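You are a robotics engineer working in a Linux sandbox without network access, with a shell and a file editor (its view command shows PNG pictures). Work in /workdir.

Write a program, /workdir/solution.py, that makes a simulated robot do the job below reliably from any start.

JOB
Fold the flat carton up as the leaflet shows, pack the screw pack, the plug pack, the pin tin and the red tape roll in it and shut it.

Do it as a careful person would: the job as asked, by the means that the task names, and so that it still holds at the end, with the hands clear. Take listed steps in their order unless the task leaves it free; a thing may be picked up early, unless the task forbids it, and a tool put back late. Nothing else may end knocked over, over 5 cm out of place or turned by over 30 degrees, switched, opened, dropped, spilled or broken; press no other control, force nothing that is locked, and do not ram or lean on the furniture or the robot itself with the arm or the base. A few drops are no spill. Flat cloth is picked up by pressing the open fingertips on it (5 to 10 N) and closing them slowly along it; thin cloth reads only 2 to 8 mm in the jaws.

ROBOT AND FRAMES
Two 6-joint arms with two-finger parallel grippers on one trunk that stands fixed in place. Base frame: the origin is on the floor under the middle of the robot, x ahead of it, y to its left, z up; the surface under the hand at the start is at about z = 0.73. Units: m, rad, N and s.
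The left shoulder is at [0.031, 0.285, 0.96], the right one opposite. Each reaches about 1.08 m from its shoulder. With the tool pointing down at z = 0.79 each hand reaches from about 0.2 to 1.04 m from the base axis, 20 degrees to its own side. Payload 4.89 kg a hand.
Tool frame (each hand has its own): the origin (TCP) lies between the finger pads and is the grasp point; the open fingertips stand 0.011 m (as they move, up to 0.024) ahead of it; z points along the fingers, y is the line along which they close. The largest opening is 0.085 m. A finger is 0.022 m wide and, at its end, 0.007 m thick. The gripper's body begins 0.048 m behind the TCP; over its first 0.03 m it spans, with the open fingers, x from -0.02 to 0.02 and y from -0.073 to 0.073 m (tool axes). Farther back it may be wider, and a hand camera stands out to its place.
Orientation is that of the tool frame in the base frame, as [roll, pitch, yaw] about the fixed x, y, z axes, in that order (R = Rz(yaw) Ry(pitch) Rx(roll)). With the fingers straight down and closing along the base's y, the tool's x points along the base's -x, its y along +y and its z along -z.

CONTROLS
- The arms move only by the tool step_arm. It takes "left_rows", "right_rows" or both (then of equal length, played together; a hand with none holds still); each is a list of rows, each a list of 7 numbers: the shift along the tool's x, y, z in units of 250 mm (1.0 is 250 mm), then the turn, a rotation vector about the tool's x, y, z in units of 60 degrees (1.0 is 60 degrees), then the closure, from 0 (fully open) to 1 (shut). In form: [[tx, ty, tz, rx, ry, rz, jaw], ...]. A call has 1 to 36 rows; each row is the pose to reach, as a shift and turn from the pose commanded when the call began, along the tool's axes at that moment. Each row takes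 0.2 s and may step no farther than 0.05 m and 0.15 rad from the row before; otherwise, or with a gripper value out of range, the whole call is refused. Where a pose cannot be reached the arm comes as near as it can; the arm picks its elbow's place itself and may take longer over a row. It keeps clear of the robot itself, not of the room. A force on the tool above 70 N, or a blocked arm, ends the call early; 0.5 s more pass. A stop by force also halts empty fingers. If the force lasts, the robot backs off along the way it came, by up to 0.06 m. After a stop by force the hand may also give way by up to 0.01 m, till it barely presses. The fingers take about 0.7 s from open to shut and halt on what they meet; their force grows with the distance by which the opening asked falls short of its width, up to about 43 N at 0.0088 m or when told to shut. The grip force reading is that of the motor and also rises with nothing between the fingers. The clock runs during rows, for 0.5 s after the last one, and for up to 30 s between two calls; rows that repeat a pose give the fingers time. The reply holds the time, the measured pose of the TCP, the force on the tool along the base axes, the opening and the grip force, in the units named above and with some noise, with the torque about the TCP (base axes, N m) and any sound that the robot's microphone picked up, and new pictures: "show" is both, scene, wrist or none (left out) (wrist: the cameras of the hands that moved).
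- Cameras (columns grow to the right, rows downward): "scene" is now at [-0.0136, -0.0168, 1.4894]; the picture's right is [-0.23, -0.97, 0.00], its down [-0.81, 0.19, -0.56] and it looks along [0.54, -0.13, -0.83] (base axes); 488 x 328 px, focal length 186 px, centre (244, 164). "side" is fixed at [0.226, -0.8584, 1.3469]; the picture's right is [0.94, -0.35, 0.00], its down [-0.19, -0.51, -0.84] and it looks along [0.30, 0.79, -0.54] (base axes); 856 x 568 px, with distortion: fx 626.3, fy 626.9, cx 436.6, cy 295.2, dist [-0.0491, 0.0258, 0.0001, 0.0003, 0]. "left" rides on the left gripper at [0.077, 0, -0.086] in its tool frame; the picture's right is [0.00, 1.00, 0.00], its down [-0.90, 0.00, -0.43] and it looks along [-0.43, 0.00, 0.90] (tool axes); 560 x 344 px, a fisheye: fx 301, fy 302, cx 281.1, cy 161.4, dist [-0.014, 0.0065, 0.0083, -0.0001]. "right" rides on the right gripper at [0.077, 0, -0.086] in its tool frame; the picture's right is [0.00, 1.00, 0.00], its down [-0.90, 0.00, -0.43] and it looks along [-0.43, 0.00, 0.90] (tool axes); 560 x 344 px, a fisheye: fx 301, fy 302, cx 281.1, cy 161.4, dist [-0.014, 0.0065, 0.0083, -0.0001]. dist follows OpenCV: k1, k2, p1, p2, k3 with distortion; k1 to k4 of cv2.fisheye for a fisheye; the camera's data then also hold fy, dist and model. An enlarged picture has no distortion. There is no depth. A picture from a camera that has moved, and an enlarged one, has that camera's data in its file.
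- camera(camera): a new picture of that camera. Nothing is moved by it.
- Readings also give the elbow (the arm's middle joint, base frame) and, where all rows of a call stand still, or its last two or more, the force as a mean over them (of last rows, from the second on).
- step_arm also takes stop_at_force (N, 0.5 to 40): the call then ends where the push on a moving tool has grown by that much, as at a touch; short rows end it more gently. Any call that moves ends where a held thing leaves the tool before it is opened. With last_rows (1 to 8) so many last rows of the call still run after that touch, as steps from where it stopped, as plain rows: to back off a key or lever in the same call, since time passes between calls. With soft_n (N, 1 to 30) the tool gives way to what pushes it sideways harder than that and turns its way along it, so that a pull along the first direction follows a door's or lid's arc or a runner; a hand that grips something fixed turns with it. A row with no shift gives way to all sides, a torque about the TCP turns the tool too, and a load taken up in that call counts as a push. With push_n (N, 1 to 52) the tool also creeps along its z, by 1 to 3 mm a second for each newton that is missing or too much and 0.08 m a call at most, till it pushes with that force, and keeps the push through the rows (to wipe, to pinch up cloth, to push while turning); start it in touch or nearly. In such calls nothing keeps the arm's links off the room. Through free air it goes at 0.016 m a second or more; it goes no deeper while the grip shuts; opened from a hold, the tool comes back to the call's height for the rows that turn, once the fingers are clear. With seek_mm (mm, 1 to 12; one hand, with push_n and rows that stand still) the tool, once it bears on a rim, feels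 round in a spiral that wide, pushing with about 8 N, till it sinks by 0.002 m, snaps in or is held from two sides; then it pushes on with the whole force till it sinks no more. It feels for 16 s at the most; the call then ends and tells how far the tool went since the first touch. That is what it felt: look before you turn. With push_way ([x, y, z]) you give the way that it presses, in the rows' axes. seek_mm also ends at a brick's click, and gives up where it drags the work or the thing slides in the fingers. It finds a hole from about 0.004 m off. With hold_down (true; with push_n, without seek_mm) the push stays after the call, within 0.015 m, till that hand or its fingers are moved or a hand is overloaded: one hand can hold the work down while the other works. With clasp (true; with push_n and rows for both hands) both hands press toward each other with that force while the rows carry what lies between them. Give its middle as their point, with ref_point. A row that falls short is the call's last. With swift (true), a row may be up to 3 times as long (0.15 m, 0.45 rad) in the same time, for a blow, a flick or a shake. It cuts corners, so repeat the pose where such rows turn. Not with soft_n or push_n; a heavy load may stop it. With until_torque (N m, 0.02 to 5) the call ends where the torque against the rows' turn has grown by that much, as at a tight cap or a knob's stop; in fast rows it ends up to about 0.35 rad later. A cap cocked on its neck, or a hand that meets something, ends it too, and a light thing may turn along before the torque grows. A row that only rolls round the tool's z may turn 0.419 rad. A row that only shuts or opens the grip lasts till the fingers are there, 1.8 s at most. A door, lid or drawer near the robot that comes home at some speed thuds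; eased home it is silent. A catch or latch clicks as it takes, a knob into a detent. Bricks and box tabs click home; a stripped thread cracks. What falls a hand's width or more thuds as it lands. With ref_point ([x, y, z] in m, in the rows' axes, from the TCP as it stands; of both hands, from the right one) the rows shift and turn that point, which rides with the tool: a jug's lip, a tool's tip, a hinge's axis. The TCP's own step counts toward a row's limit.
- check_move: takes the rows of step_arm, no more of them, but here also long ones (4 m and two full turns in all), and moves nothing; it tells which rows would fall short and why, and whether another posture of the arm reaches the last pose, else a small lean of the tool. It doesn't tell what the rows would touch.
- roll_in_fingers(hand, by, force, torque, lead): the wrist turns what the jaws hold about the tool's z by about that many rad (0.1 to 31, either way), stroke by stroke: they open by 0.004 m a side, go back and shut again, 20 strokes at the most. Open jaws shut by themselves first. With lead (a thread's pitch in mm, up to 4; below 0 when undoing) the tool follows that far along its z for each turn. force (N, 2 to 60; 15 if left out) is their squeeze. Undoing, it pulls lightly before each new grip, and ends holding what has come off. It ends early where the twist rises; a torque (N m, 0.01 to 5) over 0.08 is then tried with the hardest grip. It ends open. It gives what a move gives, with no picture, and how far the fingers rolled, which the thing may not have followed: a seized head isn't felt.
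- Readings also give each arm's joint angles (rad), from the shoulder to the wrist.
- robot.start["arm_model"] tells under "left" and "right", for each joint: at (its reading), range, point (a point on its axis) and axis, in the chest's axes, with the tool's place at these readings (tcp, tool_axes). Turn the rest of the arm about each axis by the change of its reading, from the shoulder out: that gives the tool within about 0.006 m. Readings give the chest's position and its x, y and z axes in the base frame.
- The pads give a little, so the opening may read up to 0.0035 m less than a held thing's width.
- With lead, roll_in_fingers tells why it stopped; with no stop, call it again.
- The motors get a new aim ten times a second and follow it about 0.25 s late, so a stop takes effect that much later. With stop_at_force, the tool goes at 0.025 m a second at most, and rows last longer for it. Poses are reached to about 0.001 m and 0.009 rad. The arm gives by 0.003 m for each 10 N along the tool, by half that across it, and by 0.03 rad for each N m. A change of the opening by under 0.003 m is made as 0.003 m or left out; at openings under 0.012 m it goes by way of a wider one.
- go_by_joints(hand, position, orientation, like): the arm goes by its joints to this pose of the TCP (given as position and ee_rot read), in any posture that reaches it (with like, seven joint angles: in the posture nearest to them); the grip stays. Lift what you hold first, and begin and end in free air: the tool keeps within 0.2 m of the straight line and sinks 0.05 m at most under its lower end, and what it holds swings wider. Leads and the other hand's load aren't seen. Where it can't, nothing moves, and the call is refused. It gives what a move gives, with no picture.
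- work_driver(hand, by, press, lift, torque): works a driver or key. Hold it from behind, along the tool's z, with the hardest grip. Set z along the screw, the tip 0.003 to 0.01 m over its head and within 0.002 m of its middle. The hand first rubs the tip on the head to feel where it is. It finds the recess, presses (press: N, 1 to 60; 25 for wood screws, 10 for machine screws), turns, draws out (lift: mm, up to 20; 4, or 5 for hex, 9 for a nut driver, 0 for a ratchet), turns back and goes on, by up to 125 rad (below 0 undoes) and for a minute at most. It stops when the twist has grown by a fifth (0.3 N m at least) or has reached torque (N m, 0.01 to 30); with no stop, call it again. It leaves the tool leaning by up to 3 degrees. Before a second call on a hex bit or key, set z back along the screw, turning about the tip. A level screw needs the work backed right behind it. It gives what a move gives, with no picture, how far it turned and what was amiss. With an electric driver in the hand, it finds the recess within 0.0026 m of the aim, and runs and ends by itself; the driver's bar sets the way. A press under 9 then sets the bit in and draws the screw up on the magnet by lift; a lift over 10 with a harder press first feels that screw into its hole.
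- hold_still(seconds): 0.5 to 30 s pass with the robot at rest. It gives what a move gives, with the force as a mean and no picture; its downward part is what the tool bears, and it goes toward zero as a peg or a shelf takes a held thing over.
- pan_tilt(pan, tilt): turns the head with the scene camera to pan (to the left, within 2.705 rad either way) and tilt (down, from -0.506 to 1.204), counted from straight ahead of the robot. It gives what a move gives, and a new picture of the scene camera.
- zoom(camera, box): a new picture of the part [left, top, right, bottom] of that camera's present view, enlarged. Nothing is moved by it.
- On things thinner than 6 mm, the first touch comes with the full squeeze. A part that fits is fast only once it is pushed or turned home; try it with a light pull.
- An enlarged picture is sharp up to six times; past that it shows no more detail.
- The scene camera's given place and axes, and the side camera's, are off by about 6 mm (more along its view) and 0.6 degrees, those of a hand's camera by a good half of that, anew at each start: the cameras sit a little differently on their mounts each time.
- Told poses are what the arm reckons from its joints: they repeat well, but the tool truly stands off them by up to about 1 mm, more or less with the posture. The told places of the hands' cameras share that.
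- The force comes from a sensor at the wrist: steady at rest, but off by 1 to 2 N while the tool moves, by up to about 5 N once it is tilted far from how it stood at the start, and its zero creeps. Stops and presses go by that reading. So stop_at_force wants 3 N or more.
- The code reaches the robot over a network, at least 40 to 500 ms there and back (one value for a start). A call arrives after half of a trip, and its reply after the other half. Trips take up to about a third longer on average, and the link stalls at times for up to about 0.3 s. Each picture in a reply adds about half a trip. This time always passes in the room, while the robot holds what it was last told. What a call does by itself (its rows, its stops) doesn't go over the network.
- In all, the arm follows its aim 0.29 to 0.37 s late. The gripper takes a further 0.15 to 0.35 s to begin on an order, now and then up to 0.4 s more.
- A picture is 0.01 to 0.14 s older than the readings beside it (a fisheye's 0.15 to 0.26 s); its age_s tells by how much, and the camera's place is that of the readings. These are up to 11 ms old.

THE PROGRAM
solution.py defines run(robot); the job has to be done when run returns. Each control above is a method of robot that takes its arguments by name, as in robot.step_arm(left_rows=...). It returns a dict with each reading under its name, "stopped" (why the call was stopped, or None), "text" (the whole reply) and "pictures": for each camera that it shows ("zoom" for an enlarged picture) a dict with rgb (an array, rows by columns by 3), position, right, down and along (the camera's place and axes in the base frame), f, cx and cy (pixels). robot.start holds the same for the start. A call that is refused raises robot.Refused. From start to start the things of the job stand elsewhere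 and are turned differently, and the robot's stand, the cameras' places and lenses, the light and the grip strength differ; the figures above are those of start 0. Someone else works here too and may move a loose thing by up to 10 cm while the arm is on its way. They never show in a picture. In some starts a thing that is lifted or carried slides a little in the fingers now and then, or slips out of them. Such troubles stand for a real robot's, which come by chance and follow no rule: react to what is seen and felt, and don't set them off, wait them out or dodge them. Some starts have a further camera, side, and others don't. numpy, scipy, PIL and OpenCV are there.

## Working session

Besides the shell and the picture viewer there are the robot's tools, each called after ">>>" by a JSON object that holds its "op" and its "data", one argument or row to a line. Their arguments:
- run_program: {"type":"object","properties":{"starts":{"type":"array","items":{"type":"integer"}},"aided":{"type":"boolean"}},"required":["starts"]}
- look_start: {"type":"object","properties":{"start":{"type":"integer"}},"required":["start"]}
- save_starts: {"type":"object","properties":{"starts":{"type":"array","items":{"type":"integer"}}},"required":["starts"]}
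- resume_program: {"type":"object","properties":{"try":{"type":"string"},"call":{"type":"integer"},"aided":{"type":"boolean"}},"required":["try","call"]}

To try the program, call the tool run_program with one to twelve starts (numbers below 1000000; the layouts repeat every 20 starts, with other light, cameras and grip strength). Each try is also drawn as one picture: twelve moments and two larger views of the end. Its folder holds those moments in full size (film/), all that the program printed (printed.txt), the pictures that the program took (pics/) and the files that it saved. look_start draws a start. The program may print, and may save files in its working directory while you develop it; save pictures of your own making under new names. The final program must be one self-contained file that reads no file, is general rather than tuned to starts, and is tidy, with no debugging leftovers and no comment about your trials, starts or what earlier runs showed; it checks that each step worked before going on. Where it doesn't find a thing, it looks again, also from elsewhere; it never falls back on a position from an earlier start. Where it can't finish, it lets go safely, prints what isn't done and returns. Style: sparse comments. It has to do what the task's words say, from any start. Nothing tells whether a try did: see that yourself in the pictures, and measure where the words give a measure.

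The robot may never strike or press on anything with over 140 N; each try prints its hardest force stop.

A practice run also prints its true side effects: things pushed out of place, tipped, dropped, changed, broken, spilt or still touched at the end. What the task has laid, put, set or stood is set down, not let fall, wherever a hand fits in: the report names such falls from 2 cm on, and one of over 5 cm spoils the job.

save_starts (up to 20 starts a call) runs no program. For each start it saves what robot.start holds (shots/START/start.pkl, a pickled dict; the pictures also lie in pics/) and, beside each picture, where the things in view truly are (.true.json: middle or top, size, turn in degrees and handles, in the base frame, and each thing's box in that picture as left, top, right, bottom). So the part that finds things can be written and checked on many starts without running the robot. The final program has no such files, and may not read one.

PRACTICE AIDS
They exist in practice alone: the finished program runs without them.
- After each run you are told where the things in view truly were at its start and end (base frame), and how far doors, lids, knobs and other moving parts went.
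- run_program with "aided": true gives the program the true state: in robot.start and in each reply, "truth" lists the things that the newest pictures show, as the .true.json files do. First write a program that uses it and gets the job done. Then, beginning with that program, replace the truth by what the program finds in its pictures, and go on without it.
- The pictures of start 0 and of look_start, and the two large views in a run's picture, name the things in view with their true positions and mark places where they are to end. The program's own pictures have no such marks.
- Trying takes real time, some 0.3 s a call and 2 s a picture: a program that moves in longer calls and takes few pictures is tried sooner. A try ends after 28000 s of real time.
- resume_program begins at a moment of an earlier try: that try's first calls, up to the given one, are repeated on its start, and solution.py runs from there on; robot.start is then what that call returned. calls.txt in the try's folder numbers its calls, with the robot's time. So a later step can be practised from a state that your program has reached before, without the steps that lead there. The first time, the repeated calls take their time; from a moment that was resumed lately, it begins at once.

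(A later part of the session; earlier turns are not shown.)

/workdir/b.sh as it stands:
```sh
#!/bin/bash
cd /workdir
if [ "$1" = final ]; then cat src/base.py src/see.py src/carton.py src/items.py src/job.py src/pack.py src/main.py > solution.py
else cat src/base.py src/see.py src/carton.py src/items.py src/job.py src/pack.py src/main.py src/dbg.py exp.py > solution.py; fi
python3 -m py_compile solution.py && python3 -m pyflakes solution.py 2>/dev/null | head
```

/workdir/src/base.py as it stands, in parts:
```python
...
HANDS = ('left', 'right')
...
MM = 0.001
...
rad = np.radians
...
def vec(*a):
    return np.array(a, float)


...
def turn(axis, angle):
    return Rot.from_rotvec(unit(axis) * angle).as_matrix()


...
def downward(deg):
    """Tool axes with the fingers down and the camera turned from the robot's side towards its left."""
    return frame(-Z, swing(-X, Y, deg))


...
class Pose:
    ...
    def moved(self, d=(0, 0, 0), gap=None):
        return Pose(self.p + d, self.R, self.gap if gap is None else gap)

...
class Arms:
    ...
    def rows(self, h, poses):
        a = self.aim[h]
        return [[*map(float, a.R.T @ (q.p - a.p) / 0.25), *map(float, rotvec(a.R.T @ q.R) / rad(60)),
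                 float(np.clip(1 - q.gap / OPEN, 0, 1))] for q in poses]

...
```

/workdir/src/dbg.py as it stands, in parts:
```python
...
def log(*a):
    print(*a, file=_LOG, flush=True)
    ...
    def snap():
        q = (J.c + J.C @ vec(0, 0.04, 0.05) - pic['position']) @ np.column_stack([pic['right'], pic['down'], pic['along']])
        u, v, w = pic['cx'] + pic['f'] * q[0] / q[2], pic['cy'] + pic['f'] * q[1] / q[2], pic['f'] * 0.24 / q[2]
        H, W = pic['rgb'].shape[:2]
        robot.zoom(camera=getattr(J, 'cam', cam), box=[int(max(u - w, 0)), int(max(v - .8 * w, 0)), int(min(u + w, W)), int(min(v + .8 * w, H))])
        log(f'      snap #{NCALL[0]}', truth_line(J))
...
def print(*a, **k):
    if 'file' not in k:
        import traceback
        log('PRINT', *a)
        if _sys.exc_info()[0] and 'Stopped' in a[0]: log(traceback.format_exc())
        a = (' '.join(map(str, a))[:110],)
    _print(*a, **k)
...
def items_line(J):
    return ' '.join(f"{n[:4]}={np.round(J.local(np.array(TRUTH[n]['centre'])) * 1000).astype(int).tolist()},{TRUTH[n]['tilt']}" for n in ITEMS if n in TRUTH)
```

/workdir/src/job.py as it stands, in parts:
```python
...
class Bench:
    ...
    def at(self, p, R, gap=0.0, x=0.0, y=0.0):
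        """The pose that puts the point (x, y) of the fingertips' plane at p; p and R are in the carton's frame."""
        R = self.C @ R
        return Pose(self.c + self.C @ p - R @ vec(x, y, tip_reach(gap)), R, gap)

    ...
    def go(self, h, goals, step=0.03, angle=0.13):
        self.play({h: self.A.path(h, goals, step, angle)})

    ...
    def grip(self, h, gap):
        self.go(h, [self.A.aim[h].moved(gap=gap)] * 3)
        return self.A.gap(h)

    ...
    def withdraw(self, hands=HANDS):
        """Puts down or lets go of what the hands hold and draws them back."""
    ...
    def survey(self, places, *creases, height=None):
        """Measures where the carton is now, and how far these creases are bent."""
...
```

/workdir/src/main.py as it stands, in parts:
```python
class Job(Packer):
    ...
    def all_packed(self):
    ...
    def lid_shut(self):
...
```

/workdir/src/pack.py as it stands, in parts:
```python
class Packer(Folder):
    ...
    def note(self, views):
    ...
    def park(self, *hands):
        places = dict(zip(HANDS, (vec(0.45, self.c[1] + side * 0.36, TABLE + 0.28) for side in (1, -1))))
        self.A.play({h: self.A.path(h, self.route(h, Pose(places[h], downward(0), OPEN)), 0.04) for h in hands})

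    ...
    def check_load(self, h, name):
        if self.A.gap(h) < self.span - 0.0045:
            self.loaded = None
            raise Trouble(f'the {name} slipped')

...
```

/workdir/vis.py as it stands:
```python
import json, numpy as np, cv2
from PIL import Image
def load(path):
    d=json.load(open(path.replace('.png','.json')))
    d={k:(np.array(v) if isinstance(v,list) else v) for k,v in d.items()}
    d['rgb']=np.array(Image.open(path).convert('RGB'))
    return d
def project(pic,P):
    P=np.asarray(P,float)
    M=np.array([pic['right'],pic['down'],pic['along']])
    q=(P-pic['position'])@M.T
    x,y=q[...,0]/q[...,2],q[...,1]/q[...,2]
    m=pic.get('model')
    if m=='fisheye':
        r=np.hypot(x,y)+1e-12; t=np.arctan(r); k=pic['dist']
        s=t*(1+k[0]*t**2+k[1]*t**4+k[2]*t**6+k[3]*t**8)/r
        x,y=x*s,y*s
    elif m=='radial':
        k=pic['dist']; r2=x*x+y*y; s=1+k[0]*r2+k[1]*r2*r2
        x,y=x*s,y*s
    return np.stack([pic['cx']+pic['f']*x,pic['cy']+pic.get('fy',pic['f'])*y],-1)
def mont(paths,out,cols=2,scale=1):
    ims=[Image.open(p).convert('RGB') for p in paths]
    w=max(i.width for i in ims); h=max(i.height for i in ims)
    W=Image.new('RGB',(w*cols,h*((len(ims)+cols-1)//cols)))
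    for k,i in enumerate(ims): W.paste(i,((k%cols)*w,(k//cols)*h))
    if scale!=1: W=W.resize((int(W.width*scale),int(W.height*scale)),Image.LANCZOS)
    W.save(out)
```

```bash
cd /workdir && python3 res.py 055_start102 167 <<'EOF'
J.laid = set()
drops = {'screw pack': None, 'plug pack': (20, -78, 75), 'pin tin': (-90, 30, 80), 'red tape roll': (40, 95, 100)}
carry = J.carry
def c(h, name):
    carry(h, name)
    if name in drops:
        p = drops.pop(name)
        q = J.A.aim[h]
        if p: J.go(h, [q.moved(0.03 * Z), J.at(vec(*p) * MM, J.C.T @ q.R, q.gap)])
        J.grip(h, J.span + 0.015); J.grip(h, J.span - 0.006); J.snap()
        log('DROPPED', name, items_line(J))
        J.check_load(h, name)
J.carry = c
try:
    J.flap_in = None
    J.note(J.survey({J.front: -0.1, J.back: 0.28}))
    J.all_packed(); J.snap(); J.lid_shut()
except Trouble as e:
    print('Stopped', e)
J.withdraw(); J.park(*HANDS)
EOF
bash b.sh
```

```text
t 472 pic 206
['166 469.8 s step_arm\n', '167 472.3 s step_arm\n', '168 476.8 s step_arm\n']
```

>>> {"op": "resume_program", "data": {
  "try": "055_start102",
  "call": 167,
  "aided": true
}}

```text
start 102: the program ran to its end; ended at 1401 s after 559 calls; force stops 0; side effects: fx pins was dropped, not set down; fx screws was dropped, not set down; screw pack was let fall 7 cm into its place; pin tin was let fall 6 cm into its place; picture: runs/056_start102/film.png
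truly, at the start (base frame, m): flat carton middle [0.423, -0.034, 0.743], turned -14.0 degrees; screw pack middle [0.49, 0.412, 0.752], turned 10.0 degrees; flat carton inside top [0.424, -0.033, 0.745], turned -14.0 degrees; plug pack middle [0.37, 0.332, 0.752], turned 11.0 degrees; pin tin middle [0.424, -0.284, 0.751], turned -162.0 degrees; red tape roll middle [0.579, -0.179, 0.751], turned 10.0 degrees; flat carton right front ear middle [0.505, -0.164, 0.743], turned to -0.0 degrees (shut 90.0, open 0.0); flat carton right side middle [0.531, -0.062, 0.743], turned to 0.0 degrees (shut 90.0, open 0.0); flat carton front wall middle [0.397, -0.135, 0.743], turned to -0.0 degrees (shut 90.0, open 0.0); flat carton wall top middle [0.39, -0.163, 0.743], turned to -0.0 degrees (shut 90.0, open 0.0); flat carton inner wall middle [0.383, -0.19, 0.743], turned to 0.0 degrees (shut 90.0, open 0.0); flat carton right back ear middle [0.557, 0.038, 0.743], turned to 0.0 degrees (shut 90.0, open 0.0); flat carton board middle [0.451, 0.017, 0.736], turned -89.0 degrees; flat carton lid flap middle [0.498, 0.254, 0.743], turned to 0.0 degrees (shut 90.0, open 0.0); flat carton left front ear middle [0.289, -0.108, 0.743], turned to -0.0 degrees (shut 90.0, open 0.0); flat carton back wall middle [0.449, 0.067, 0.743], turned to -0.0 degrees (shut 90.0, open 0.0)
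truly, at the end (base frame, m): flat carton middle [0.424, -0.033, 0.743], turned -14.0 degrees; screw pack middle [0.379, -0.052, 0.755], turned -108.0 degrees; flat carton inside top [0.424, -0.031, 0.745], turned -14.0 degrees; plug pack middle [0.468, -0.011, 0.755], turned 75.0 degrees; pin tin middle [0.305, 0.027, 0.751], turned -120.0 degrees; red tape roll middle [0.579, -0.179, 0.751], turned 10.0 degrees; flat carton lid flap middle [0.483, 0.198, 0.88], turned to 53.2 degrees (shut 90.0, open 0.0); flat carton left lid wing middle [0.39, 0.153, 0.83], turned to 98.2 degrees (shut 90.0, open 0.0); flat carton lid middle [0.469, 0.143, 0.813], turned to 10.3 degrees (shut 90.0, open 0.0); flat carton right lid wing middle [0.543, 0.114, 0.83], turned to 98.7 degrees (shut 90.0, open 0.0); flat carton wall top middle [0.405, -0.107, 0.793], turned to 90.7 degrees (shut 90.0, open 0.0); flat carton right front ear middle [0.46, -0.121, 0.768], turned to 89.6 degrees (shut 90.0, open 0.0); flat carton back wall middle [0.449, 0.065, 0.755], turned to 28.2 degrees (shut 90.0, open 0.0); flat carton left back ear middle [0.386, 0.053, 0.768], turned to 93.3 degrees (shut 90.0, open 0.0); flat carton front wall middle [0.404, -0.11, 0.769], turned to 89.4 degrees (shut 90.0, open 0.0); flat carton inner wall middle [0.406, -0.103, 0.769], turned to 88.4 degrees (shut 90.0, open 0.0)
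truly, parts that move: flat carton right front ear turns from 90 (shut) to 0 (open) degrees: -0 at the start, -71.4 to 160.3 on the way, 89.6 at the end; flat carton right side turns from 90 (shut) to 0 (open) degrees: 0 at the start, 0 to 158.7 on the way, 91.1 at the end; flat carton front wall turns from 90 (shut) to 0 (open) degrees: -0 at the start, -0 to 90.7 on the way, 89.4 at the end; flat carton wall top turns from 90 (shut) to 0 (open) degrees: -0 at the start, -0 to 98.4 on the way, 90.7 at the end; flat carton inner wall turns from 90 (shut) to 0 (open) degrees: 0 at the start, 0 to 108.6 on the way, 88.4 at the end; flat carton right back ear turns from 90 (shut) to 0 (open) degrees: 0 at the start, -71.3 to 161.7 on the way, 94.7 at the end; flat carton lid flap turns from 90 (shut) to 0 (open) degrees: 0 at the start, -3.5 to 114 on the way, 53.2 at the end; flat carton left front ear turns from 90 (shut) to 0 (open) degrees: -0 at the start, -72.4 to 156.4 on the way, 89.6 at the end
Trying again: the screw pack slipped
Trying again: the plug pack slipped
Trying again: the pin tin slipped
Trying again: out of reach, approached as far as the arm can: row 1 (row 1: the arm would meet the robot's bod
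Trying again: out of reach, approached as far as the arm can: row 1 (row 1: the arm would meet the robot's bod
Trying again: out of reach, approached as far as the arm can: row 1 (row 1: the arm would meet the robot's bod
Trying again: out of reach, approached as far as the arm can: row 1 (row 1: the arm would meet the robot's bod
Trying again: out of reach, approached as far as the arm can: row 1 (row 1: the arm would meet the robot's bod
Trying again: out of reach, approached as far as the arm can: row 1 (row 1: the arm would meet the robot's bod
Trying again: out of reach, approached as far as the arm can: row 1 (row 1: the arm would meet the robot's bod
Stopped it did not work in several tries
```

```bash
cd /workdir && grep -n "DROPPED\|ITEM\|GRASP\|PRINT\|STOP out\|out of reach" runs/056_start102/log.txt | cut -c1-260 | head -50
```

```text
6:   ITEM screw pack left [0.489 0.411 0.752] tilt 2 share 0.25 (array([0.6, 1. , 0. ]), 0)
7:   GRASP room=81 yaw=-10 gap=58
16:DROPPED screw pack scre=[-40, -30, 12],0 plug=[-141, 339, 9],0 pin =[145, -230, 8],0 red =[185, -105, 8],0
17:PRINT Trying again: the screw pack slipped
24:   ITEM screw pack right [ 0.381 -0.053  0.751] tilt 11 share 0.16 (array([-2.4,  0.5,  4.5]), 0)
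25:   GRASP room=-3 yaw=-71 gap=58
31:   ITEM plug pack left [0.368 0.331 0.758] tilt 20 share 0.40 (array([ 1.9, -0.3, -5.7]), 0)
32:   GRASP room=32 yaw=-12 gap=60
42:DROPPED plug pack scre=[-40, -30, 12],0 plug=[23, -144, 9],180 pin =[145, -230, 8],0 red =[185, -104, 8],0
43:PRINT Trying again: the plug pack slipped
50:   ITEM plug pack right [ 0.413 -0.178  0.757] tilt 13 share 0.14 (array([-0.5, -0.3, -4.6]), 180)
51:   GRASP room=47 yaw=-75 gap=60
67:   ITEM pin tin right [ 0.51  -0.291  0.753] tilt 1 share 0.99 (array([-0.2, -0.5, -2.2]), 0)
68:   GRASP room=68 yaw=0 gap=66
78:DROPPED pin tin scre=[-40, -29, 12],0 plug=[36, 32, 12],180 pin =[-131, 29, 8],180 red =[185, -104, 8],0
79:PRINT Trying again: the pin tin slipped
87:#236 t=696 look:579<examine:1032 | F tip=[-94.1, -357.4, 208.8] F=[1, 0, 1] gap=85.0 ERR=28mm,2d STOP out of reach, approached as far as the arm can: row 1 (row 1
88:#236 t=696 look:579<examine:1032 | F tip=[-94.1, -357.4, 208.8] F=[1, 0, 1] gap=85.0 ERR=28mm,2d STOP out of reach, approached as far as the arm can: row 1 (row 1
89:#236 t=696 look:579<examine:1032 | F tip=[-94.1, -357.4, 208.8] F=[1, 0, 1] gap=85.0 ERR=28mm,2d STOP out of reach, approached as far as the arm can: row 1 (row 1
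91:#248 t=712 look:579<examine:1032 | F tip=[-95.5, -362.0, 189.5] F=[0, 0, 0] gap=85.0 ERR=8mm,22d STOP out of reach, approached as far as the arm can: row 1 (row 1
92:#248 t=712 look:579<examine:1032 | F tip=[-95.5, -362.0, 189.5] F=[0, 0, 0] gap=85.0 ERR=8mm,22d STOP out of reach, approached as far as the arm can: row 1 (row 1
93:#248 t=712 look:579<examine:1032 | F tip=[-95.5, -362.0, 189.5] F=[0, 0, 0] gap=85.0 ERR=8mm,22d STOP out of reach, approached as far as the arm can: row 1 (row 1
94:#248 t=712 look:579<examine:1032 | F tip=[-95.5, -362.0, 189.5] F=[0, 0, 0] gap=85.0 ERR=8mm,22d STOP out of reach, approached as far as the arm can: row 1 (row 1
95:#248 t=712 look:579<examine:1032 | F tip=[-95.5, -362.0, 189.5] F=[0, 0, 0] gap=85.0 ERR=8mm,22d STOP out of reach, approached as far as the arm can: row 1 (row 1
96:#248 t=712 look:579<examine:1032 | F tip=[-95.5, -362.0, 189.5] F=[0, 0, 0] gap=85.0 ERR=8mm,22d STOP out of reach, approached as far as the arm can: row 1 (row 1
97:#248 t=712 look:579<examine:1032 | F tip=[-95.5, -362.0, 189.5] F=[0, 0, 0] gap=85.0 ERR=8mm,22d STOP out of reach, approached as far as the arm can: row 1 (row 1
98:#248 t=712 look:579<examine:1032 | F tip=[-95.5, -362.0, 189.5] F=[0, 0, 0] gap=85.0 ERR=8mm,22d STOP out of reach, approached as far as the arm can: row 1 (row 1
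99:#248 t=712 look:579<examine:1032 | F tip=[-95.5, -362.0, 189.5] F=[0, 0, 0] gap=85.0 ERR=8mm,22d STOP out of reach, approached as far as the arm can: row 1 (row 1
100:#248 t=712 look:579<examine:1032 | F tip=[-95.5, -362.0, 189.5] F=[0, 0, 0] gap=85.0 ERR=8mm,22d STOP out of reach, approached as far as the arm can: row 1 (row 1
101:#248 t=712 look:579<examine:1032 | F tip=[-95.5, -362.0, 189.5] F=[0, 0, 0] gap=85.0 ERR=8mm,22d STOP out of reach, approached as far as the arm can: row 1 (row 1
104:#261 t=728 look:579<examine:1032 | F tip=[-95.0, -394.1, 207.6] F=[1, -1, 0] gap=85.0 ERR=165mm,49d STOP out of reach, approached as far as the arm can: row 1 (row 1
105:#261 t=728 look:579<examine:1032 | F tip=[-95.0, -394.1, 207.6] F=[1, -1, 0] gap=85.0 ERR=165mm,49d STOP out of reach, approached as far as the arm can: row 1 (row 1
106:#261 t=728 look:579<examine:1032 | F tip=[-95.0, -394.1, 207.6] F=[1, -1, 0] gap=85.0 ERR=165mm,49d STOP out of reach, approached as far as the arm can: row 1 (row 1
107:#261 t=728 look:579<examine:1032 | F tip=[-95.0, -394.1, 207.6] F=[1, -1, 0] gap=85.0 ERR=165mm,49d STOP out of reach, approached as far as the arm can: row 1 (row 1
108:#261 t=728 look:579<examine:1032 | F tip=[-95.0, -394.1, 207.6] F=[1, -1, 0] gap=85.0 ERR=165mm,49d STOP out of reach, approached as far as the arm can: row 1 (row 1
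109:#261 t=728 look:579<examine:1032 | F tip=[-95.0, -394.1, 207.6] F=[1, -1, 0] gap=85.0 ERR=165mm,49d STOP out of reach, approached as far as the arm can: row 1 (row 1
110:#261 t=728 look:579<examine:1032 | F tip=[-95.0, -394.1, 207.6] F=[1, -1, 0] gap=85.0 ERR=165mm,49d STOP out of reach, approached as far as the arm can: row 1 (row 1
111:#261 t=728 look:579<examine:1032 | F tip=[-95.0, -394.1, 207.6] F=[1, -1, 0] gap=85.0 ERR=165mm,49d STOP out of reach, approached as far as the arm can: row 1 (row 1
112:#261 t=728 look:579<examine:1032 | F tip=[-95.0, -394.1, 207.6] F=[1, -1, 0] gap=85.0 ERR=165mm,49d STOP out of reach, approached as far as the arm can: row 1 (row 1
113:#261 t=728 look:579<examine:1032 | F tip=[-95.0, -394.1, 207.6] F=[1, -1, 0] gap=85.0 ERR=165mm,49d STOP out of reach, approached as far as the arm can: row 1 (row 1
114:#261 t=728 look:579<examine:1032 | F tip=[-95.0, -394.1, 207.6] F=[1, -1, 0] gap=85.0 ERR=165mm,49d STOP out of reach, approached as far as the arm can: row 1 (row 1
116:#273 t=743 look:579<examine:1032 | F tip=[-94.9, -395.1, 206.6] F=[1, -1, 1] gap=85.0 ERR=164mm,31d STOP out of reach, approached as far as the arm can: row 1 (row 1
117:#273 t=743 look:579<examine:1032 | F tip=[-94.9, -395.1, 206.6] F=[1, -1, 1] gap=85.0 ERR=164mm,31d STOP out of reach, approached as far as the arm can: row 1 (row 1
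118:#273 t=743 look:579<examine:1032 | F tip=[-94.9, -395.1, 206.6] F=[1, -1, 1] gap=85.0 ERR=164mm,31d STOP out of reach, approached as far as the arm can: row 1 (row 1
119:#273 t=743 look:579<examine:1032 | F tip=[-94.9, -395.1, 206.6] F=[1, -1, 1] gap=85.0 ERR=164mm,31d STOP out of reach, approached as far as the arm can: row 1 (row 1
120:#273 t=743 look:579<examine:1032 | F tip=[-94.9, -395.1, 206.6] F=[1, -1, 1] gap=85.0 ERR=164mm,31d STOP out of reach, approached as far as the arm can: row 1 (row 1
121:#273 t=743 look:579<examine:1032 | F tip=[-94.9, -395.1, 206.6] F=[1, -1, 1] gap=85.0 ERR=164mm,31d STOP out of reach, approached as far as the arm can: row 1 (row 1
122:#273 t=743 look:579<examine:1032 | F tip=[-94.9, -395.1, 206.6] F=[1, -1, 1] gap=85.0 ERR=164mm,31d STOP out of reach, approached as far as the arm can: row 1 (row 1
123:#273 t=743 look:579<examine:1032 | F tip=[-94.9, -395.1, 206.6] F=[1, -1, 1] gap=85.0 ERR=164mm,31d STOP out of reach, approached as far as the arm can: row 1 (row 1
124:#273 t=743 look:579<examine:1032 | F tip=[-94.9, -395.1, 206.6] F=[1, -1, 1] gap=85.0 ERR=164mm,31d STOP out of reach, approached as far as the arm can: row 1 (row 1
```

View /workdir/runs/056_start102/film.png

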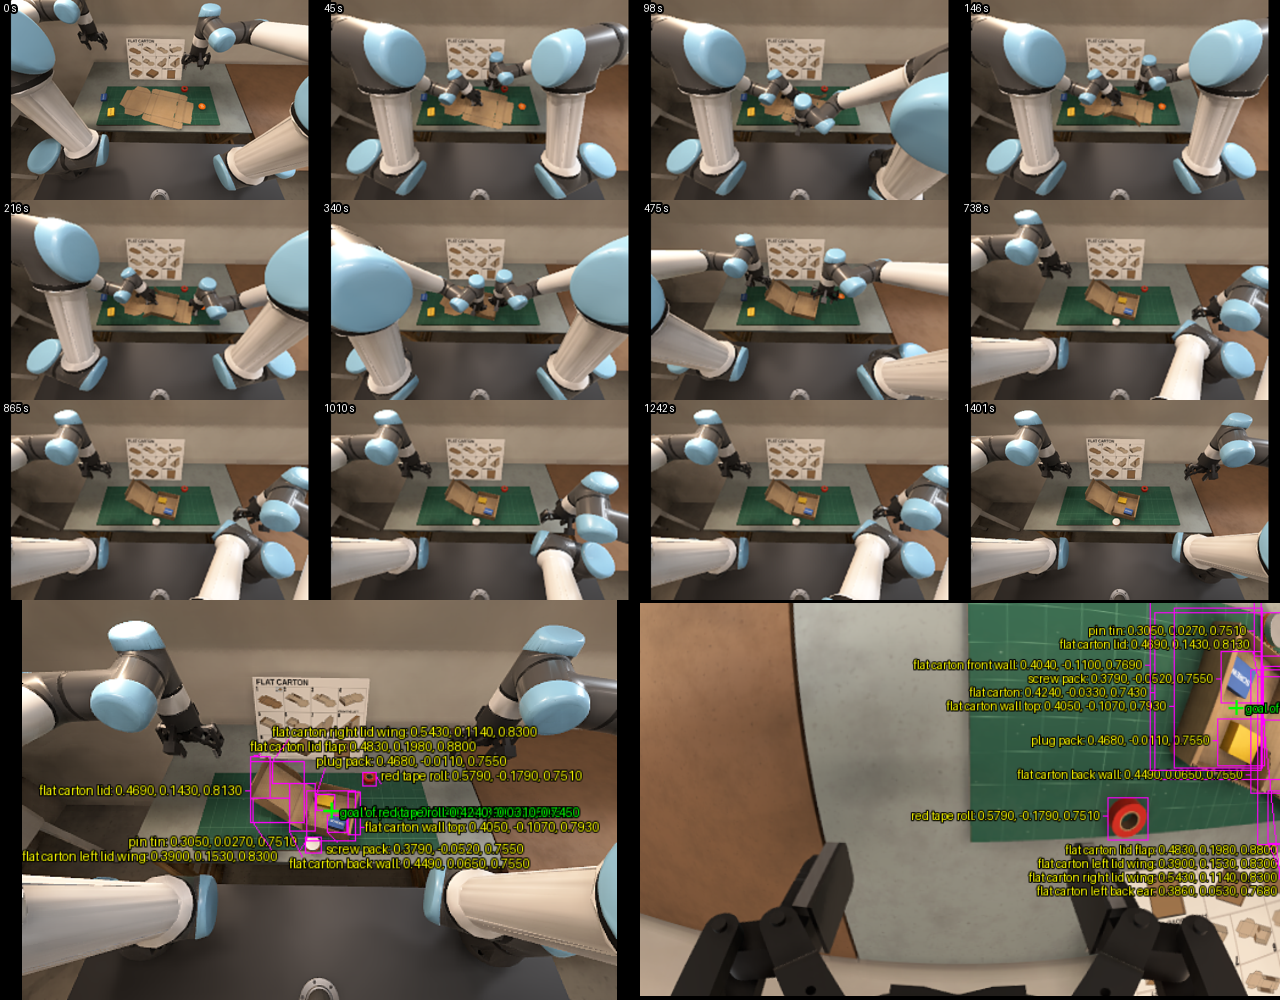

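```bash
cd /workdir && sed -n '79,400p' runs/056_start102/log.txt | cut -c1-200 | uniq | awk '{k=$1; if(k!=p) print; p=k}' | head -60 | cut -c1-175; grep -m2 -h "meet the robot" runs/056_start102/printed.txt runs/056_start102/log.txt | cut -c1-400
```

```text
PRINT Trying again: the pin tin slipped
#228 t=672 withdraw:574<attempt:1192 | F tip=[-90.7, 29.5, 208.8] F=[1, 0, 1] gap=42.6
#229 t=677 look:579<look_over:600 | F tip=[-30.9, -0.0, 158.8] F=[0, 0, 0] gap=85.0
   SURVEY moved=(-0.1,0.1,0.0) share=0.98 w-=102 w+=102 be-=84 be+=90 ba=29 li=9 fl=55 || true-est=(-0.8,-0.2,0.0) fr=89 to=91 in=88 ba=28 li=10 fl=53 s+=91 fe+=90 be+=95 w+=9
#230 t=682 park:1023<examine:1029 | B tip=[-63.0, 355.3, 256.3] F=[0, 0, 0] gap=85.0
#231 t=685 look:579<examine:1032 | F tip=[56.0, -76.6, 182.1] F=[0, 0, 0] gap=85.0
#232 t=689 look:579<examine:1032 | F tip=[56.3, -77.3, 182.2] F=[0, 0, 0] gap=85.0
#233 t=690 park:1023<examine:1029 | B tip=[-63.0, 355.3, 256.3] F=[0, 0, 0] gap=85.0
#236 t=696 look:579<examine:1032 | F tip=[-94.1, -357.4, 208.8] F=[1, 0, 1] gap=85.0 ERR=28mm,2d STOP out of reach, approached as far as the arm can: row 1 (row 1
#237 t=698 look:583<examine:1032 | F tip=[-94.1, -357.4, 208.8] F=[1, 0, 0] gap=85.0
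#248 t=712 look:579<examine:1032 | F tip=[-95.5, -362.0, 189.5] F=[0, 0, 0] gap=85.0 ERR=8mm,22d STOP out of reach, approached as far as the arm can: row 1 (row 1
#249 t=713 look:583<examine:1032 | F tip=[-95.5, -361.9, 189.5] F=[0, 0, 0] gap=85.0
#250 t=715 park:1023<examine:1029 | B tip=[-63.0, 355.3, 256.3] F=[0, 0, 0] gap=85.0
#261 t=728 look:579<examine:1032 | F tip=[-95.0, -394.1, 207.6] F=[1, -1, 0] gap=85.0 ERR=165mm,49d STOP out of reach, approached as far as the arm can: row 1 (row 1
#262 t=730 look:583<examine:1032 | F tip=[-95.0, -394.1, 207.6] F=[0, -1, 0] gap=85.0
#273 t=743 look:579<examine:1032 | F tip=[-94.9, -395.1, 206.6] F=[1, -1, 1] gap=85.0 ERR=164mm,31d STOP out of reach, approached as far as the arm can: row 1 (row 1
#274 t=744 look:583<examine:1032 | F tip=[-94.9, -395.1, 206.6] F=[1, -1, 0] gap=85.0
   ITEM pin tin right [ 0.192 -0.546  0.765] tilt 47 share 0.16 (array([112.7, 572.8, -13.5]), 180)
   GRASP room=422 yaw=89 gap=66
#285 t=762 look:579<take:1088 | F tip=[-94.7, -396.2, 200.8] F=[1, 0, 0] gap=68.4 ERR=228mm,83d STOP out of reach, approached as far as the arm can: row 1 (row 1
#286 t=764 look:583<take:1088 | F tip=[-94.7, -396.4, 199.9] F=[1, 0, 0] gap=65.4
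#297 t=776 take:1093<pack:1179 | F tip=[-94.7, -397.5, 198.9] F=[1, 0, 0] gap=65.4 ERR=232mm,83d STOP out of reach, approached as far as the arm can: row 1 (row 1
PRINT Trying again: out of reach, approached as far as the arm can: row 1 (row 1: the arm would meet the robot's body; short by 0.019 m and 0.122 rad)
#298 t=780 look:579<look_over:600 | F tip=[-31.7, 0.4, 157.7] F=[1, 0, 1] gap=83.2
   SURVEY moved=(-0.0,0.1,0.0) share=1.00 w-=102 w+=102 be-=84 be+=90 ba=29 li=9 fl=55 || true-est=(-0.8,-0.2,0.0) fr=89 to=91 in=88 ba=28 li=10 fl=53 s+=91 fe+=90 be+=95 w+=9
#299 t=785 park:1023<examine:1029 | B tip=[-62.9, 355.2, 256.3] F=[0, 0, 0] gap=85.0
#300 t=788 look:579<examine:1032 | F tip=[62.0, -77.9, 182.3] F=[1, 0, 0] gap=83.2
#301 t=792 look:579<examine:1032 | F tip=[61.6, -77.0, 181.5] F=[1, 0, 0] gap=83.2
#302 t=794 park:1023<examine:1029 | B tip=[-62.9, 355.3, 256.3] F=[0, 0, 0] gap=85.0
#305 t=799 look:579<examine:1032 | F tip=[-90.6, -357.7, 204.7] F=[0, -1, 0] gap=83.2 ERR=24mm,2d STOP out of reach, approached as far as the arm can: row 1 (row 1
#306 t=801 look:583<examine:1032 | F tip=[-90.6, -357.7, 204.7] F=[1, 0, 0] gap=83.2
#317 t=815 look:579<examine:1032 | F tip=[-93.3, -362.2, 187.8] F=[1, 0, 0] gap=83.2 ERR=7mm,20d STOP out of reach, approached as far as the arm can: row 1 (row 1
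#318 t=817 look:583<examine:1032 | F tip=[-93.3, -362.2, 187.8] F=[1, 0, 0] gap=83.2
#319 t=818 park:1023<examine:1029 | B tip=[-62.9, 355.3, 256.3] F=[0, 0, 0] gap=85.0
#330 t=832 look:579<examine:1032 | F tip=[-93.5, -398.6, 206.3] F=[1, -1, 0] gap=83.2 ERR=160mm,49d STOP out of reach, approached as far as the arm can: row 1 (row 1
#331 t=833 look:583<examine:1032 | F tip=[-93.5, -398.6, 206.3] F=[1, -1, 0] gap=83.2
#342 t=846 look:579<examine:1032 | F tip=[-93.5, -398.6, 206.3] F=[1, -1, 0] gap=83.2 ERR=160mm,31d STOP out of reach, approached as far as the arm can: row 1 (row 1
#343 t=848 look:583<examine:1032 | F tip=[-93.5, -398.6, 206.3] F=[1, -1, 0] gap=83.2
   ITEM pin tin right [ 0.192 -0.559  0.766] tilt 108 share 0.13 (array([113.4, 585.9, -14.8]), 180)
   GRASP room=207 yaw=85 gap=66
#354 t=865 look:579<take:1088 | F tip=[-96.9, -394.2, 199.6] F=[1, 0, 0] gap=66.5 ERR=195mm,94d STOP out of reach, approached as far as the arm can: row 1 (row 1
#355 t=866 look:583<take:1088 | F tip=[-96.9, -394.2, 199.5] F=[1, 0, 0] gap=66.5
#366 t=878 take:1093<pack:1179 | F tip=[-96.9, -394.2, 199.6] F=[0, 0, 0] gap=66.5 ERR=216mm,94d STOP out of reach, approached as far as the arm can: row 1 (row 1
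PRINT Trying again: out of reach, approached as far as the arm can: row 1 (row 1: the arm would meet the robot's body; short by 0.017 m and 0.122 rad)
#367 t=882 look:579<look_over:600 | F tip=[-32.6, 0.6, 156.4] F=[1, 0, 0] gap=83.2 ERR=3mm,0d
   SURVEY moved=(0.3,0.2,0.0) share=0.99 w-=103 w+=102 be-=84 be+=92 ba=29 li=9 fl=55 || true-est=(-1.1,-0.5,0.0) fr=89 to=91 in=88 ba=28 li=10 fl=53 s+=91 fe+=90 be+=95 w+=99
#368 t=887 park:1023<examine:1029 | B tip=[-63.1, 355.0, 256.4] F=[1, 0, 0] gap=85.0
#369 t=890 look:579<examine:1032 | F tip=[57.3, -77.7, 182.7] F=[0, 0, 0] gap=83.2
#370 t=894 look:579<examine:1032 | F tip=[57.3, -76.9, 183.0] F=[1, 0, 0] gap=83.2
#371 t=896 park:1023<examine:1029 | B tip=[-62.4, 355.2, 256.5] F=[0, 0, -1] gap=85.0
#374 t=901 look:579<examine:1032 | F tip=[-93.5, -356.7, 206.2] F=[0, 0, 0] gap=83.2 ERR=24mm,1d STOP out of reach, approached as far as the arm can: row 1 (row 1
#375 t=903 look:583<examine:1032 | F tip=[-93.5, -356.7, 206.2] F=[1, 0, 0] gap=83.2
#386 t=918 look:579<examine:1032 | F tip=[-95.3, -361.2, 186.8] F=[1, -1, 0] gap=83.2 ERR=4mm,16d STOP out of reach, approached as far as the arm can: row 1 (row 1
#387 t=919 look:583<examine:1032 | F tip=[-95.3, -361.2, 186.8] F=[1, -1, 0] gap=83.2
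#388 t=921 park:1023<examine:1029 | B tip=[-62.4, 355.2, 256.5] F=[0, 0, 0] gap=85.0
#399 t=934 look:579<examine:1032 | F tip=[-94.1, -398.9, 207.7] F=[0, -1, 0] gap=83.2 ERR=158mm,51d STOP out of reach, approached as far as the arm can: row 1 (row 1
#400 t=935 look:583<examine:1032 | F tip=[-94.1, -398.9, 207.7] F=[1, 0, 0] gap=83.2
#411 t=948 look:579<examine:1032 | F tip=[-94.1, -398.9, 207.7] F=[0, 0, 0] gap=83.2 ERR=158mm,29d STOP out of reach, approached as far as the arm can: row 1 (row 1
#412 t=950 look:583<examine:1032 | F tip=[-94.1, -398.9, 207.7] F=[1, 0, 0] gap=83.2
   ITEM pin tin right [ 0.191 -0.547  0.764] tilt 46 share 0.10 (array([113.8, 573.7, -13. ]), 180)
Trying again: out of reach, approached as far as the arm can: row 1 (row 1: the arm would meet the robot's bod
Trying again: out of reach, approached as far as the arm can: row 1 (row 1: the arm would meet the robot's bod
PRINT Trying again: out of reach, approached as far as the arm can: row 1 (row 1: the arm would meet the robot's body; short by 0.019 m and 0.122 rad)
PRINT Trying again: out of reach, approached as far as the arm can: row 1 (row 1: the arm would meet the robot's body; short by 0.017 m and 0.122 rad)
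```

```bash
cd /workdir && python3 - <<'EOF'
import json,glob,numpy as np
for s in range(20):
    T={}
    for f in glob.glob(f'shots/{s}/pics/*.true.json'):
        d=json.load(open(f))
        for t in (d if isinstance(d,list) else d.get('things',d)):
            T[t['name']]=t
    o=f"{s:2d} mat x={T['flat carton board']['centre'][0]:.3f} y={T['flat carton board']['centre'][1]:.3f} c=({T['flat carton']['centre'][0]:.3f},{T['flat carton']['centre'][1]:.3f})"
    for n in ('screw pack','plug pack','pin tin','red tape roll'):
        if n in T:
            c=T[n]['centre']; r=np.hypot(c[0]-.031,abs(c[1])-.285)
            o+=f" {n[:4]}=({c[0]:.2f},{c[1]:.2f} r{r:.2f})"
    print(o)
EOF
```

```text
Traceback (most recent call last):
  File "<stdin>", line 8, in <module>
KeyError: 'flat carton board'
```

```bash
cd /workdir && python3 - <<'EOF'
import json,glob,numpy as np
for s in range(20):
    T={}
    for k in (s,s+20,s+40,s+60):
      for f in glob.glob(f'shots/{k}/pics/*.true.json'):
        d=json.load(open(f))
        for t in (d if isinstance(d,list) else d.get('things',d)):
            T.setdefault(t['name'],t)
    b=T.get('flat carton board'); c=T['flat carton']
    o=f"{s:2d} mat "+(f"({b['centre'][0]:.3f},{b['centre'][1]:.3f},{b['yaw']:.0f})" if b else '--')+f" c=({c['centre'][0]:.3f},{c['centre'][1]:.3f},{c['yaw']:.0f})"
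    for n in ('screw pack','plug pack','pin tin','red tape roll'):
        if n in T:
            c=T[n]['centre']; r=np.hypot(c[0]-.031,abs(c[1])-.285)
            o+=f" {n[:4]}=({c[0]:.2f},{c[1]:.2f})"
    print(o)
print(T.keys())
EOF
```

```text
 0 mat -- c=(0.435,-0.019,179) scre=(0.62,0.26) plug=(0.53,0.29) pin =(0.56,-0.47) red =(0.43,-0.40)
 1 mat (0.630,-0.088,-90) c=(0.537,0.037,-179) scre=(0.80,0.21) plug=(0.70,0.33) pin =(0.75,-0.28) red =(0.77,-0.35)
 2 mat -- c=(0.423,-0.034,-14) scre=(0.49,0.41) plug=(0.37,0.33) pin =(0.42,-0.28) red =(0.58,-0.18)
 3 mat -- c=(0.614,0.056,179) scre=(0.80,0.32) plug=(0.58,0.30) pin =(0.78,-0.28) red =(0.65,-0.31)
 4 mat (0.498,-0.096,-93) c=(0.442,-0.046,168) scre=(0.47,0.23) plug=(0.57,0.26) pin =(0.62,-0.38) red =(0.49,-0.41)
 5 mat -- c=(0.599,0.039,180) scre=(0.78,0.33) plug=(0.61,0.36) pin =(0.71,-0.33) red =(0.58,-0.33)
 6 mat -- c=(0.598,0.053,-178) scre=(0.72,0.24) plug=(0.73,0.40) pin =(0.74,-0.39) red =(0.72,-0.25)
 7 mat -- c=(0.588,0.037,-180) scre=(0.57,0.27) plug=(0.64,0.34) pin =(0.70,-0.43) red =(0.56,-0.35)
 8 mat (0.657,-0.009,-87) c=(0.622,0.014,-177) scre=(0.79,0.32) plug=(0.66,0.41) pin =(0.81,-0.30) red =(0.66,-0.37)
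 9 mat (0.577,0.026,-91) c=(0.581,0.096,164) scre=(0.51,0.34) plug=(0.60,0.39) pin =(0.52,-0.32) red =(0.68,-0.33)
10 mat -- c=(0.573,0.092,-180) scre=(0.62,0.33) plug=(0.66,0.44) pin =(0.59,-0.28) red =(0.60,-0.39)
11 mat -- c=(0.488,-0.123,-13) scre=(0.60,0.30) plug=(0.47,0.30) pin =(0.62,-0.35) red =(0.49,-0.44)
12 mat -- c=(0.615,0.068,-179) scre=(0.58,0.37) plug=(0.71,0.41) pin =(0.69,-0.32) red =(0.58,-0.38)
13 mat -- c=(0.457,0.064,179) scre=(0.61,0.36) plug=(0.49,0.36) pin =(0.57,-0.42) red =(0.49,-0.37)
14 mat -- c=(0.505,0.095,180) scre=(0.58,0.42) plug=(0.44,0.34) pin =(0.52,-0.39) red =(0.50,-0.26)
15 mat -- c=(0.597,0.134,-177) scre=(0.73,0.35) plug=(0.63,0.42) pin =(0.78,-0.24) red =(0.66,-0.24)
16 mat (0.504,0.024,-87) c=(0.521,0.135,-174) scre=(0.43,0.40) plug=(0.60,0.38) pin =(0.69,-0.28) red =(0.49,-0.29)
17 mat -- c=(0.609,0.119,-180) scre=(0.72,0.42) plug=(0.56,0.36) pin =(0.80,-0.27) red =(0.68,-0.26)
18 mat (0.516,-0.038,-89) c=(0.504,0.033,-179) scre=(0.68,0.34) plug=(0.49,0.37) pin =(0.69,-0.30) red =(0.46,-0.35)
19 mat -- c=(0.486,-0.125,-3) scre=(0.50,0.26) plug=(0.59,0.36) pin =(0.62,-0.33) red =(0.51,-0.39)
dict_keys(['flat carton', 'screw pack', 'flat carton inside', 'plug pack', 'pin tin', 'red tape roll', 'flat carton inner wall', 'flat carton wall top', 'flat carton front wall', 'flat carton right front ear', 'flat carton left front ear', 'flat carton lid flap', 'flat carton right side', 'flat carton lid', 'flat carton right lid wing', 'flat carton left side', 'flat carton left lid wing', 'flat carton leaflet'])
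```

View /workdir/start0/pics/000_side.png

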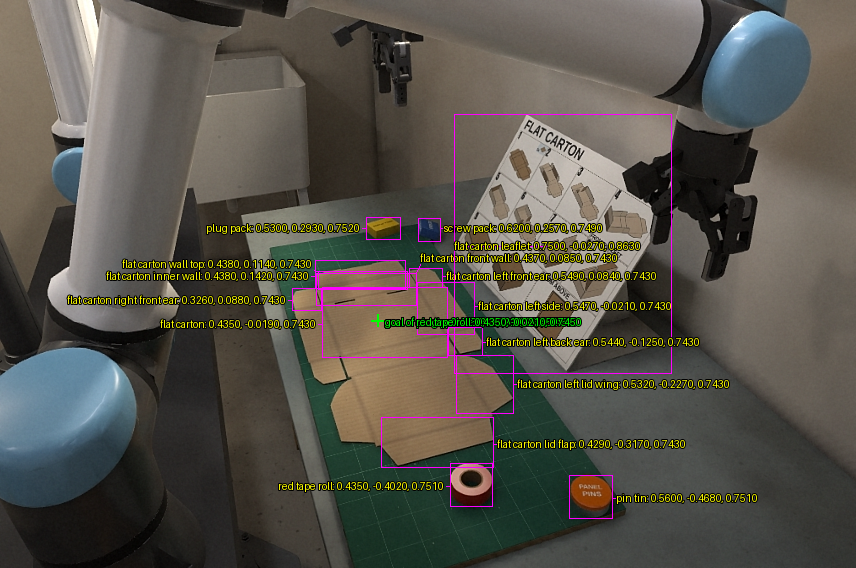

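```bash
cd /workdir && python3 - <<'EOF'
import glob,pickle,numpy as np,re,json
L={}
for f in sorted(glob.glob('runs/*/states.pkl')):
    s=int(re.search(r'start(\d+)',f).group(1))%20
    try:
        S=pickle.load(open(f,'rb')); d=S[max(S)][0]
        if np.isfinite(d.get('mat_x',np.inf)): L[s]=d
    except Exception as e: pass
for s in sorted(L):
    d=L[s]; c,C,m=d['c'],d['C'],d['mat_x']; far,near=d['sides']
    lf=None
    for k in (s,s+20,s+40,s+60):
      for f in glob.glob(f'shots/{k}/pics/*.true.json'):
        dd=json.load(open(f))
        for t in (dd if isinstance(dd,list) else dd.get('things',dd)):
            if 'leaflet' in t['name']: lf=t
    f=lambda side,y:(c+C@np.array([side*.165,y,0]))[0]-m
    print(s,f"mat_x={m:.3f} c-m={c[0]-m:+.3f} far {f(far,0):+.3f} {f(far,.25):+.3f} near {f(near,0):+.3f} {f(near,.25):+.3f}", lf and (round(lf['centre'][0]-m,3), round(lf['centre'][1]-c[1],3), lf['yaw'], lf.get('size')))
EOF
```

```text
0 mat_x=0.435 c-m=+0.002 far +0.167 +0.162 near -0.163 -0.168 (np.float64(0.315), np.float64(-0.008), -88.0, [0.42, 0.193, 0.265])
1 mat_x=0.639 c-m=-0.100 far +0.064 +0.069 near -0.265 -0.261 (np.float64(0.281), np.float64(-0.187), -91.0, [0.42, 0.193, 0.265])
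2 mat_x=0.451 c-m=-0.026 far +0.134 +0.195 near -0.186 -0.126 (np.float64(0.332), np.float64(0.079), -90.0, [0.42, 0.193, 0.265])
3 mat_x=0.615 c-m=+0.001 far +0.166 +0.167 near -0.164 -0.163 None
4 mat_x=0.488 c-m=-0.048 far +0.114 +0.066 near -0.209 -0.258 (np.float64(0.311), np.float64(-0.007), -90.0, [0.42, 0.193, 0.265])
5 mat_x=0.607 c-m=-0.004 far +0.161 +0.161 near -0.169 -0.169 None
6 mat_x=0.603 c-m=-0.003 far +0.162 +0.170 near -0.167 -0.160 None
7 mat_x=0.510 c-m=+0.080 far +0.245 +0.244 near -0.085 -0.086 None
8 mat_x=0.643 c-m=-0.021 far +0.143 +0.163 near -0.186 -0.166 None
9 mat_x=0.575 c-m=+0.008 far +0.167 +0.099 near -0.151 -0.218 (np.float64(0.292), np.float64(-0.022), -89.0, [0.42, 0.193, 0.265])
10 mat_x=0.524 c-m=+0.050 far +0.215 +0.218 near -0.115 -0.112 None
11 mat_x=0.499 c-m=-0.009 far +0.152 +0.208 near -0.170 -0.114 (np.float64(0.314), np.float64(0.219), -89.0, [0.42, 0.193, 0.265])
12 mat_x=0.623 c-m=-0.005 far +0.160 +0.165 near -0.170 -0.165 None
13 mat_x=0.459 c-m=+0.001 far +0.166 +0.159 near -0.164 -0.171 (np.float64(0.305), np.float64(-0.141), -90.0, [0.42, 0.193, 0.265])
14 mat_x=0.511 c-m=-0.005 far +0.160 +0.151 near -0.169 -0.178 None
15 mat_x=0.607 c-m=-0.008 far +0.157 +0.165 near -0.173 -0.164 None
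16 mat_x=0.499 c-m=+0.024 far +0.188 +0.212 near -0.141 -0.116 None
17 mat_x=0.615 c-m=-0.007 far +0.158 +0.165 near -0.172 -0.165 None
18 mat_x=0.515 c-m=-0.008 far +0.157 +0.164 near -0.173 -0.166 (np.float64(0.295), np.float64(-0.066), -88.0, [0.42, 0.193, 0.265])
19 mat_x=0.543 c-m=-0.058 far +0.106 +0.118 near -0.223 -0.212 (np.float64(0.31), np.float64(0.196), -91.0, [0.42, 0.193, 0.265])
```

```bash
cd /workdir && cat > exp.py <<'EOF'
def run(robot):
    J = Job(robot); A = J.A
    J.park(*HANDS)
    h = 'right'
    for z in (0.765, 0.93):
      for lean, yaw in ((0, 0), (0, 45), (0, -45), (0, 90), (0, -90), (15, 0), (15, 45), (15, -45)):
        out = []
        for y in (-0.5, -0.4, -0.3, -0.2, -0.1, 0, 0.1):
            R = turn(Y, rad(lean)) @ downward(yaw)
            xs = np.arange(0.42, 0.195, -0.01)
            t = robot.check_move(right_rows=A.rows(h, [Pose(vec(x, y, z), R, 0.06) for x in xs]))['text']
            m = re.search(r'rows? (\d+)', t) if 'fall short' in t else None
            out.append(f'{xs[int(m.group(1)) - 1]:.2f}' if m else '----')
            if m and y == -0.3 and yaw == 0: log(t[:300])
        log(z, lean, yaw, *out)
EOF
bash b.sh
```

```text
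(no output)
```

>>> {"op": "run_program", "data": {
  "starts": [2],
  "aided": true
}}

```text
start 2: the program ran to its end; ended at 35 s after 113 calls; force stops 0; side effects: none; picture: runs/057_start2/film.png
truly, at the start (base frame, m): flat carton middle [0.423, -0.034, 0.743], turned -14.0 degrees; screw pack middle [0.49, 0.412, 0.752], turned 10.0 degrees; flat carton inside top [0.424, -0.033, 0.745], turned -14.0 degrees; plug pack middle [0.37, 0.332, 0.752], turned 11.0 degrees; pin tin middle [0.424, -0.284, 0.751], turned -162.0 degrees; red tape roll middle [0.579, -0.179, 0.751], turned 10.0 degrees; flat carton right front ear middle [0.505, -0.164, 0.743], turned to -0.0 degrees (shut 90.0, open 0.0); flat carton leaflet middle [0.783, 0.046, 0.863], turned -90.0 degrees; flat carton right side middle [0.531, -0.062, 0.743], turned to 0.0 degrees (shut 90.0, open 0.0); flat carton lid flap middle [0.498, 0.254, 0.743], turned to 0.0 degrees (shut 90.0, open 0.0); flat carton right lid wing middle [0.573, 0.14, 0.743], turned to 0.0 degrees (shut 90.0, open 0.0); flat carton right back ear middle [0.557, 0.038, 0.743], turned to 0.0 degrees (shut 90.0, open 0.0); flat carton lid middle [0.474, 0.163, 0.743], turned to 0.0 degrees (shut 90.0, open 0.0); flat carton wall top middle [0.39, -0.163, 0.743], turned to -0.0 degrees (shut 90.0, open 0.0); flat carton front wall middle [0.397, -0.135, 0.743], turned to -0.0 degrees (shut 90.0, open 0.0); flat carton inner wall middle [0.383, -0.19, 0.743], turned to 0.0 degrees (shut 90.0, open 0.0)
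truly, at the end (base frame, m): flat carton middle [0.423, -0.034, 0.743], turned -14.0 degrees; screw pack middle [0.49, 0.412, 0.752], turned 10.0 degrees; flat carton inside top [0.424, -0.033, 0.745], turned -14.0 degrees; plug pack middle [0.37, 0.332, 0.752], turned 11.0 degrees; pin tin middle [0.424, -0.284, 0.751], turned -162.0 degrees; red tape roll middle [0.579, -0.179, 0.751], turned 10.0 degrees; flat carton lid flap middle [0.498, 0.254, 0.743], turned to 0.0 degrees (shut 90.0, open 0.0); flat carton inner wall middle [0.383, -0.19, 0.743], turned to 0.0 degrees (shut 90.0, open 0.0); flat carton left lid wing middle [0.377, 0.191, 0.743], turned to 0.0 degrees (shut 90.0, open 0.0); flat carton lid middle [0.474, 0.163, 0.743], turned to 0.0 degrees (shut 90.0, open 0.0); flat carton right front ear middle [0.505, -0.164, 0.743], turned to -0.0 degrees (shut 90.0, open 0.0); flat carton wall top middle [0.39, -0.163, 0.743], turned to -0.0 degrees (shut 90.0, open 0.0); flat carton front wall middle [0.397, -0.135, 0.743], turned to -0.0 degrees (shut 90.0, open 0.0); flat carton right lid wing middle [0.573, 0.14, 0.743], turned to 0.0 degrees (shut 90.0, open 0.0); flat carton left back ear middle [0.341, 0.094, 0.743], turned to 0.0 degrees (shut 90.0, open 0.0); flat carton back wall middle [0.449, 0.067, 0.743], turned to -0.0 degrees (shut 90.0, open 0.0)
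truly, parts that move: flat carton right front ear turns from 90 (shut) to 0 (open) degrees: -0 at the start, -0 to -0 on the way, -0 at the end; flat carton right side turns from 90 (shut) to 0 (open) degrees: 0 at the start, 0 to 0 on the way, 0 at the end; flat carton lid flap turns from 90 (shut) to 0 (open) degrees: 0 at the start, 0 to 0 on the way, 0 at the end; flat carton right lid wing turns from 90 (shut) to 0 (open) degrees: 0 at the start, 0 to 0 on the way, 0 at the end; flat carton right back ear turns from 90 (shut) to 0 (open) degrees: 0 at the start, 0 to 0 on the way, 0 at the end; flat carton lid turns from 90 (shut) to 0 (open) degrees: 0 at the start, 0 to 0 on the way, 0 at the end; flat carton wall top turns from 90 (shut) to 0 (open) degrees: -0 at the start, -0 to -0 on the way, -0 at the end; flat carton front wall turns from 90 (shut) to 0 (open) degrees: -0 at the start, -0 to -0 on the way, -0 at the end
```

```bash
cd /workdir && cut -c1-300 runs/057_start2/log.txt
```

```text
#1 t=3 park:1023 | F tip=[49.9, -359.9, 269.6] F=[0, 0, 0] gap=85.0 | B tip=[50.3, 359.8, 268.9] F=[0, 0, 0] gap=85.0
right hand would fall short: row 13, 14, 15, 16, 17, 18, 19, 20, 21, 22, 23 (row 13: the arm would meet the robot's body; short by 0.006 m and 0.0 rad; no clear posture reaches the last pose from here; it does with the tool turned by [-0.262, 0.0, 0.0] rad about the base axes)
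0.765 0 0 0.31 0.33 0.30 0.21 ---- ---- ----
0.765 0 45 0.31 0.33 0.30 0.21 0.21 0.21 0.21
0.765 0 -45 0.31 0.33 0.30 0.21 0.21 0.21 0.21
0.765 0 90 0.31 0.33 0.30 0.23 0.23 0.23 0.23
0.765 0 -90 0.31 0.33 0.30 0.23 0.23 0.23 0.23
right hand would fall short: row 20, 21, 22, 23 (row 20: the arm would meet the robot's body; short by 0.01 m and 0.0 rad; no clear posture reaches the last pose from here; it does with the tool turned by [-0.244, 0.0, 0.07] rad about the base axes)
0.765 15 0 0.25 0.26 0.23 ---- ---- ---- ----
0.765 15 45 0.25 0.26 0.23 0.20 0.20 0.20 0.20
0.765 15 -45 0.25 0.26 0.23 0.20 0.20 0.20 0.20
right hand would fall short: row 21, 22, 23 (row 21: the arm would meet the robot's body; short by 0.006 m and 0.0 rad; no clear posture reaches the last pose from here; it does with the tool turned by [-0.262, 0.0, 0.0] rad about the base axes)
0.93 0 0 0.24 0.24 0.22 ---- ---- ---- ----
0.93 0 45 0.24 0.26 ---- ---- ---- ---- ----
0.93 0 -45 0.25 0.26 0.21 ---- ---- ---- ----
0.93 0 90 0.24 0.25 0.23 ---- ---- ---- ----
0.93 0 -90 0.24 0.25 0.23 ---- ---- ---- ----
0.93 15 0 0.20 0.21 ---- ---- ---- ---- ----
0.93 15 45 ---- 0.21 ---- ---- ---- ---- ----
0.93 15 -45 ---- 0.23 ---- ---- ---- ---- ----
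```

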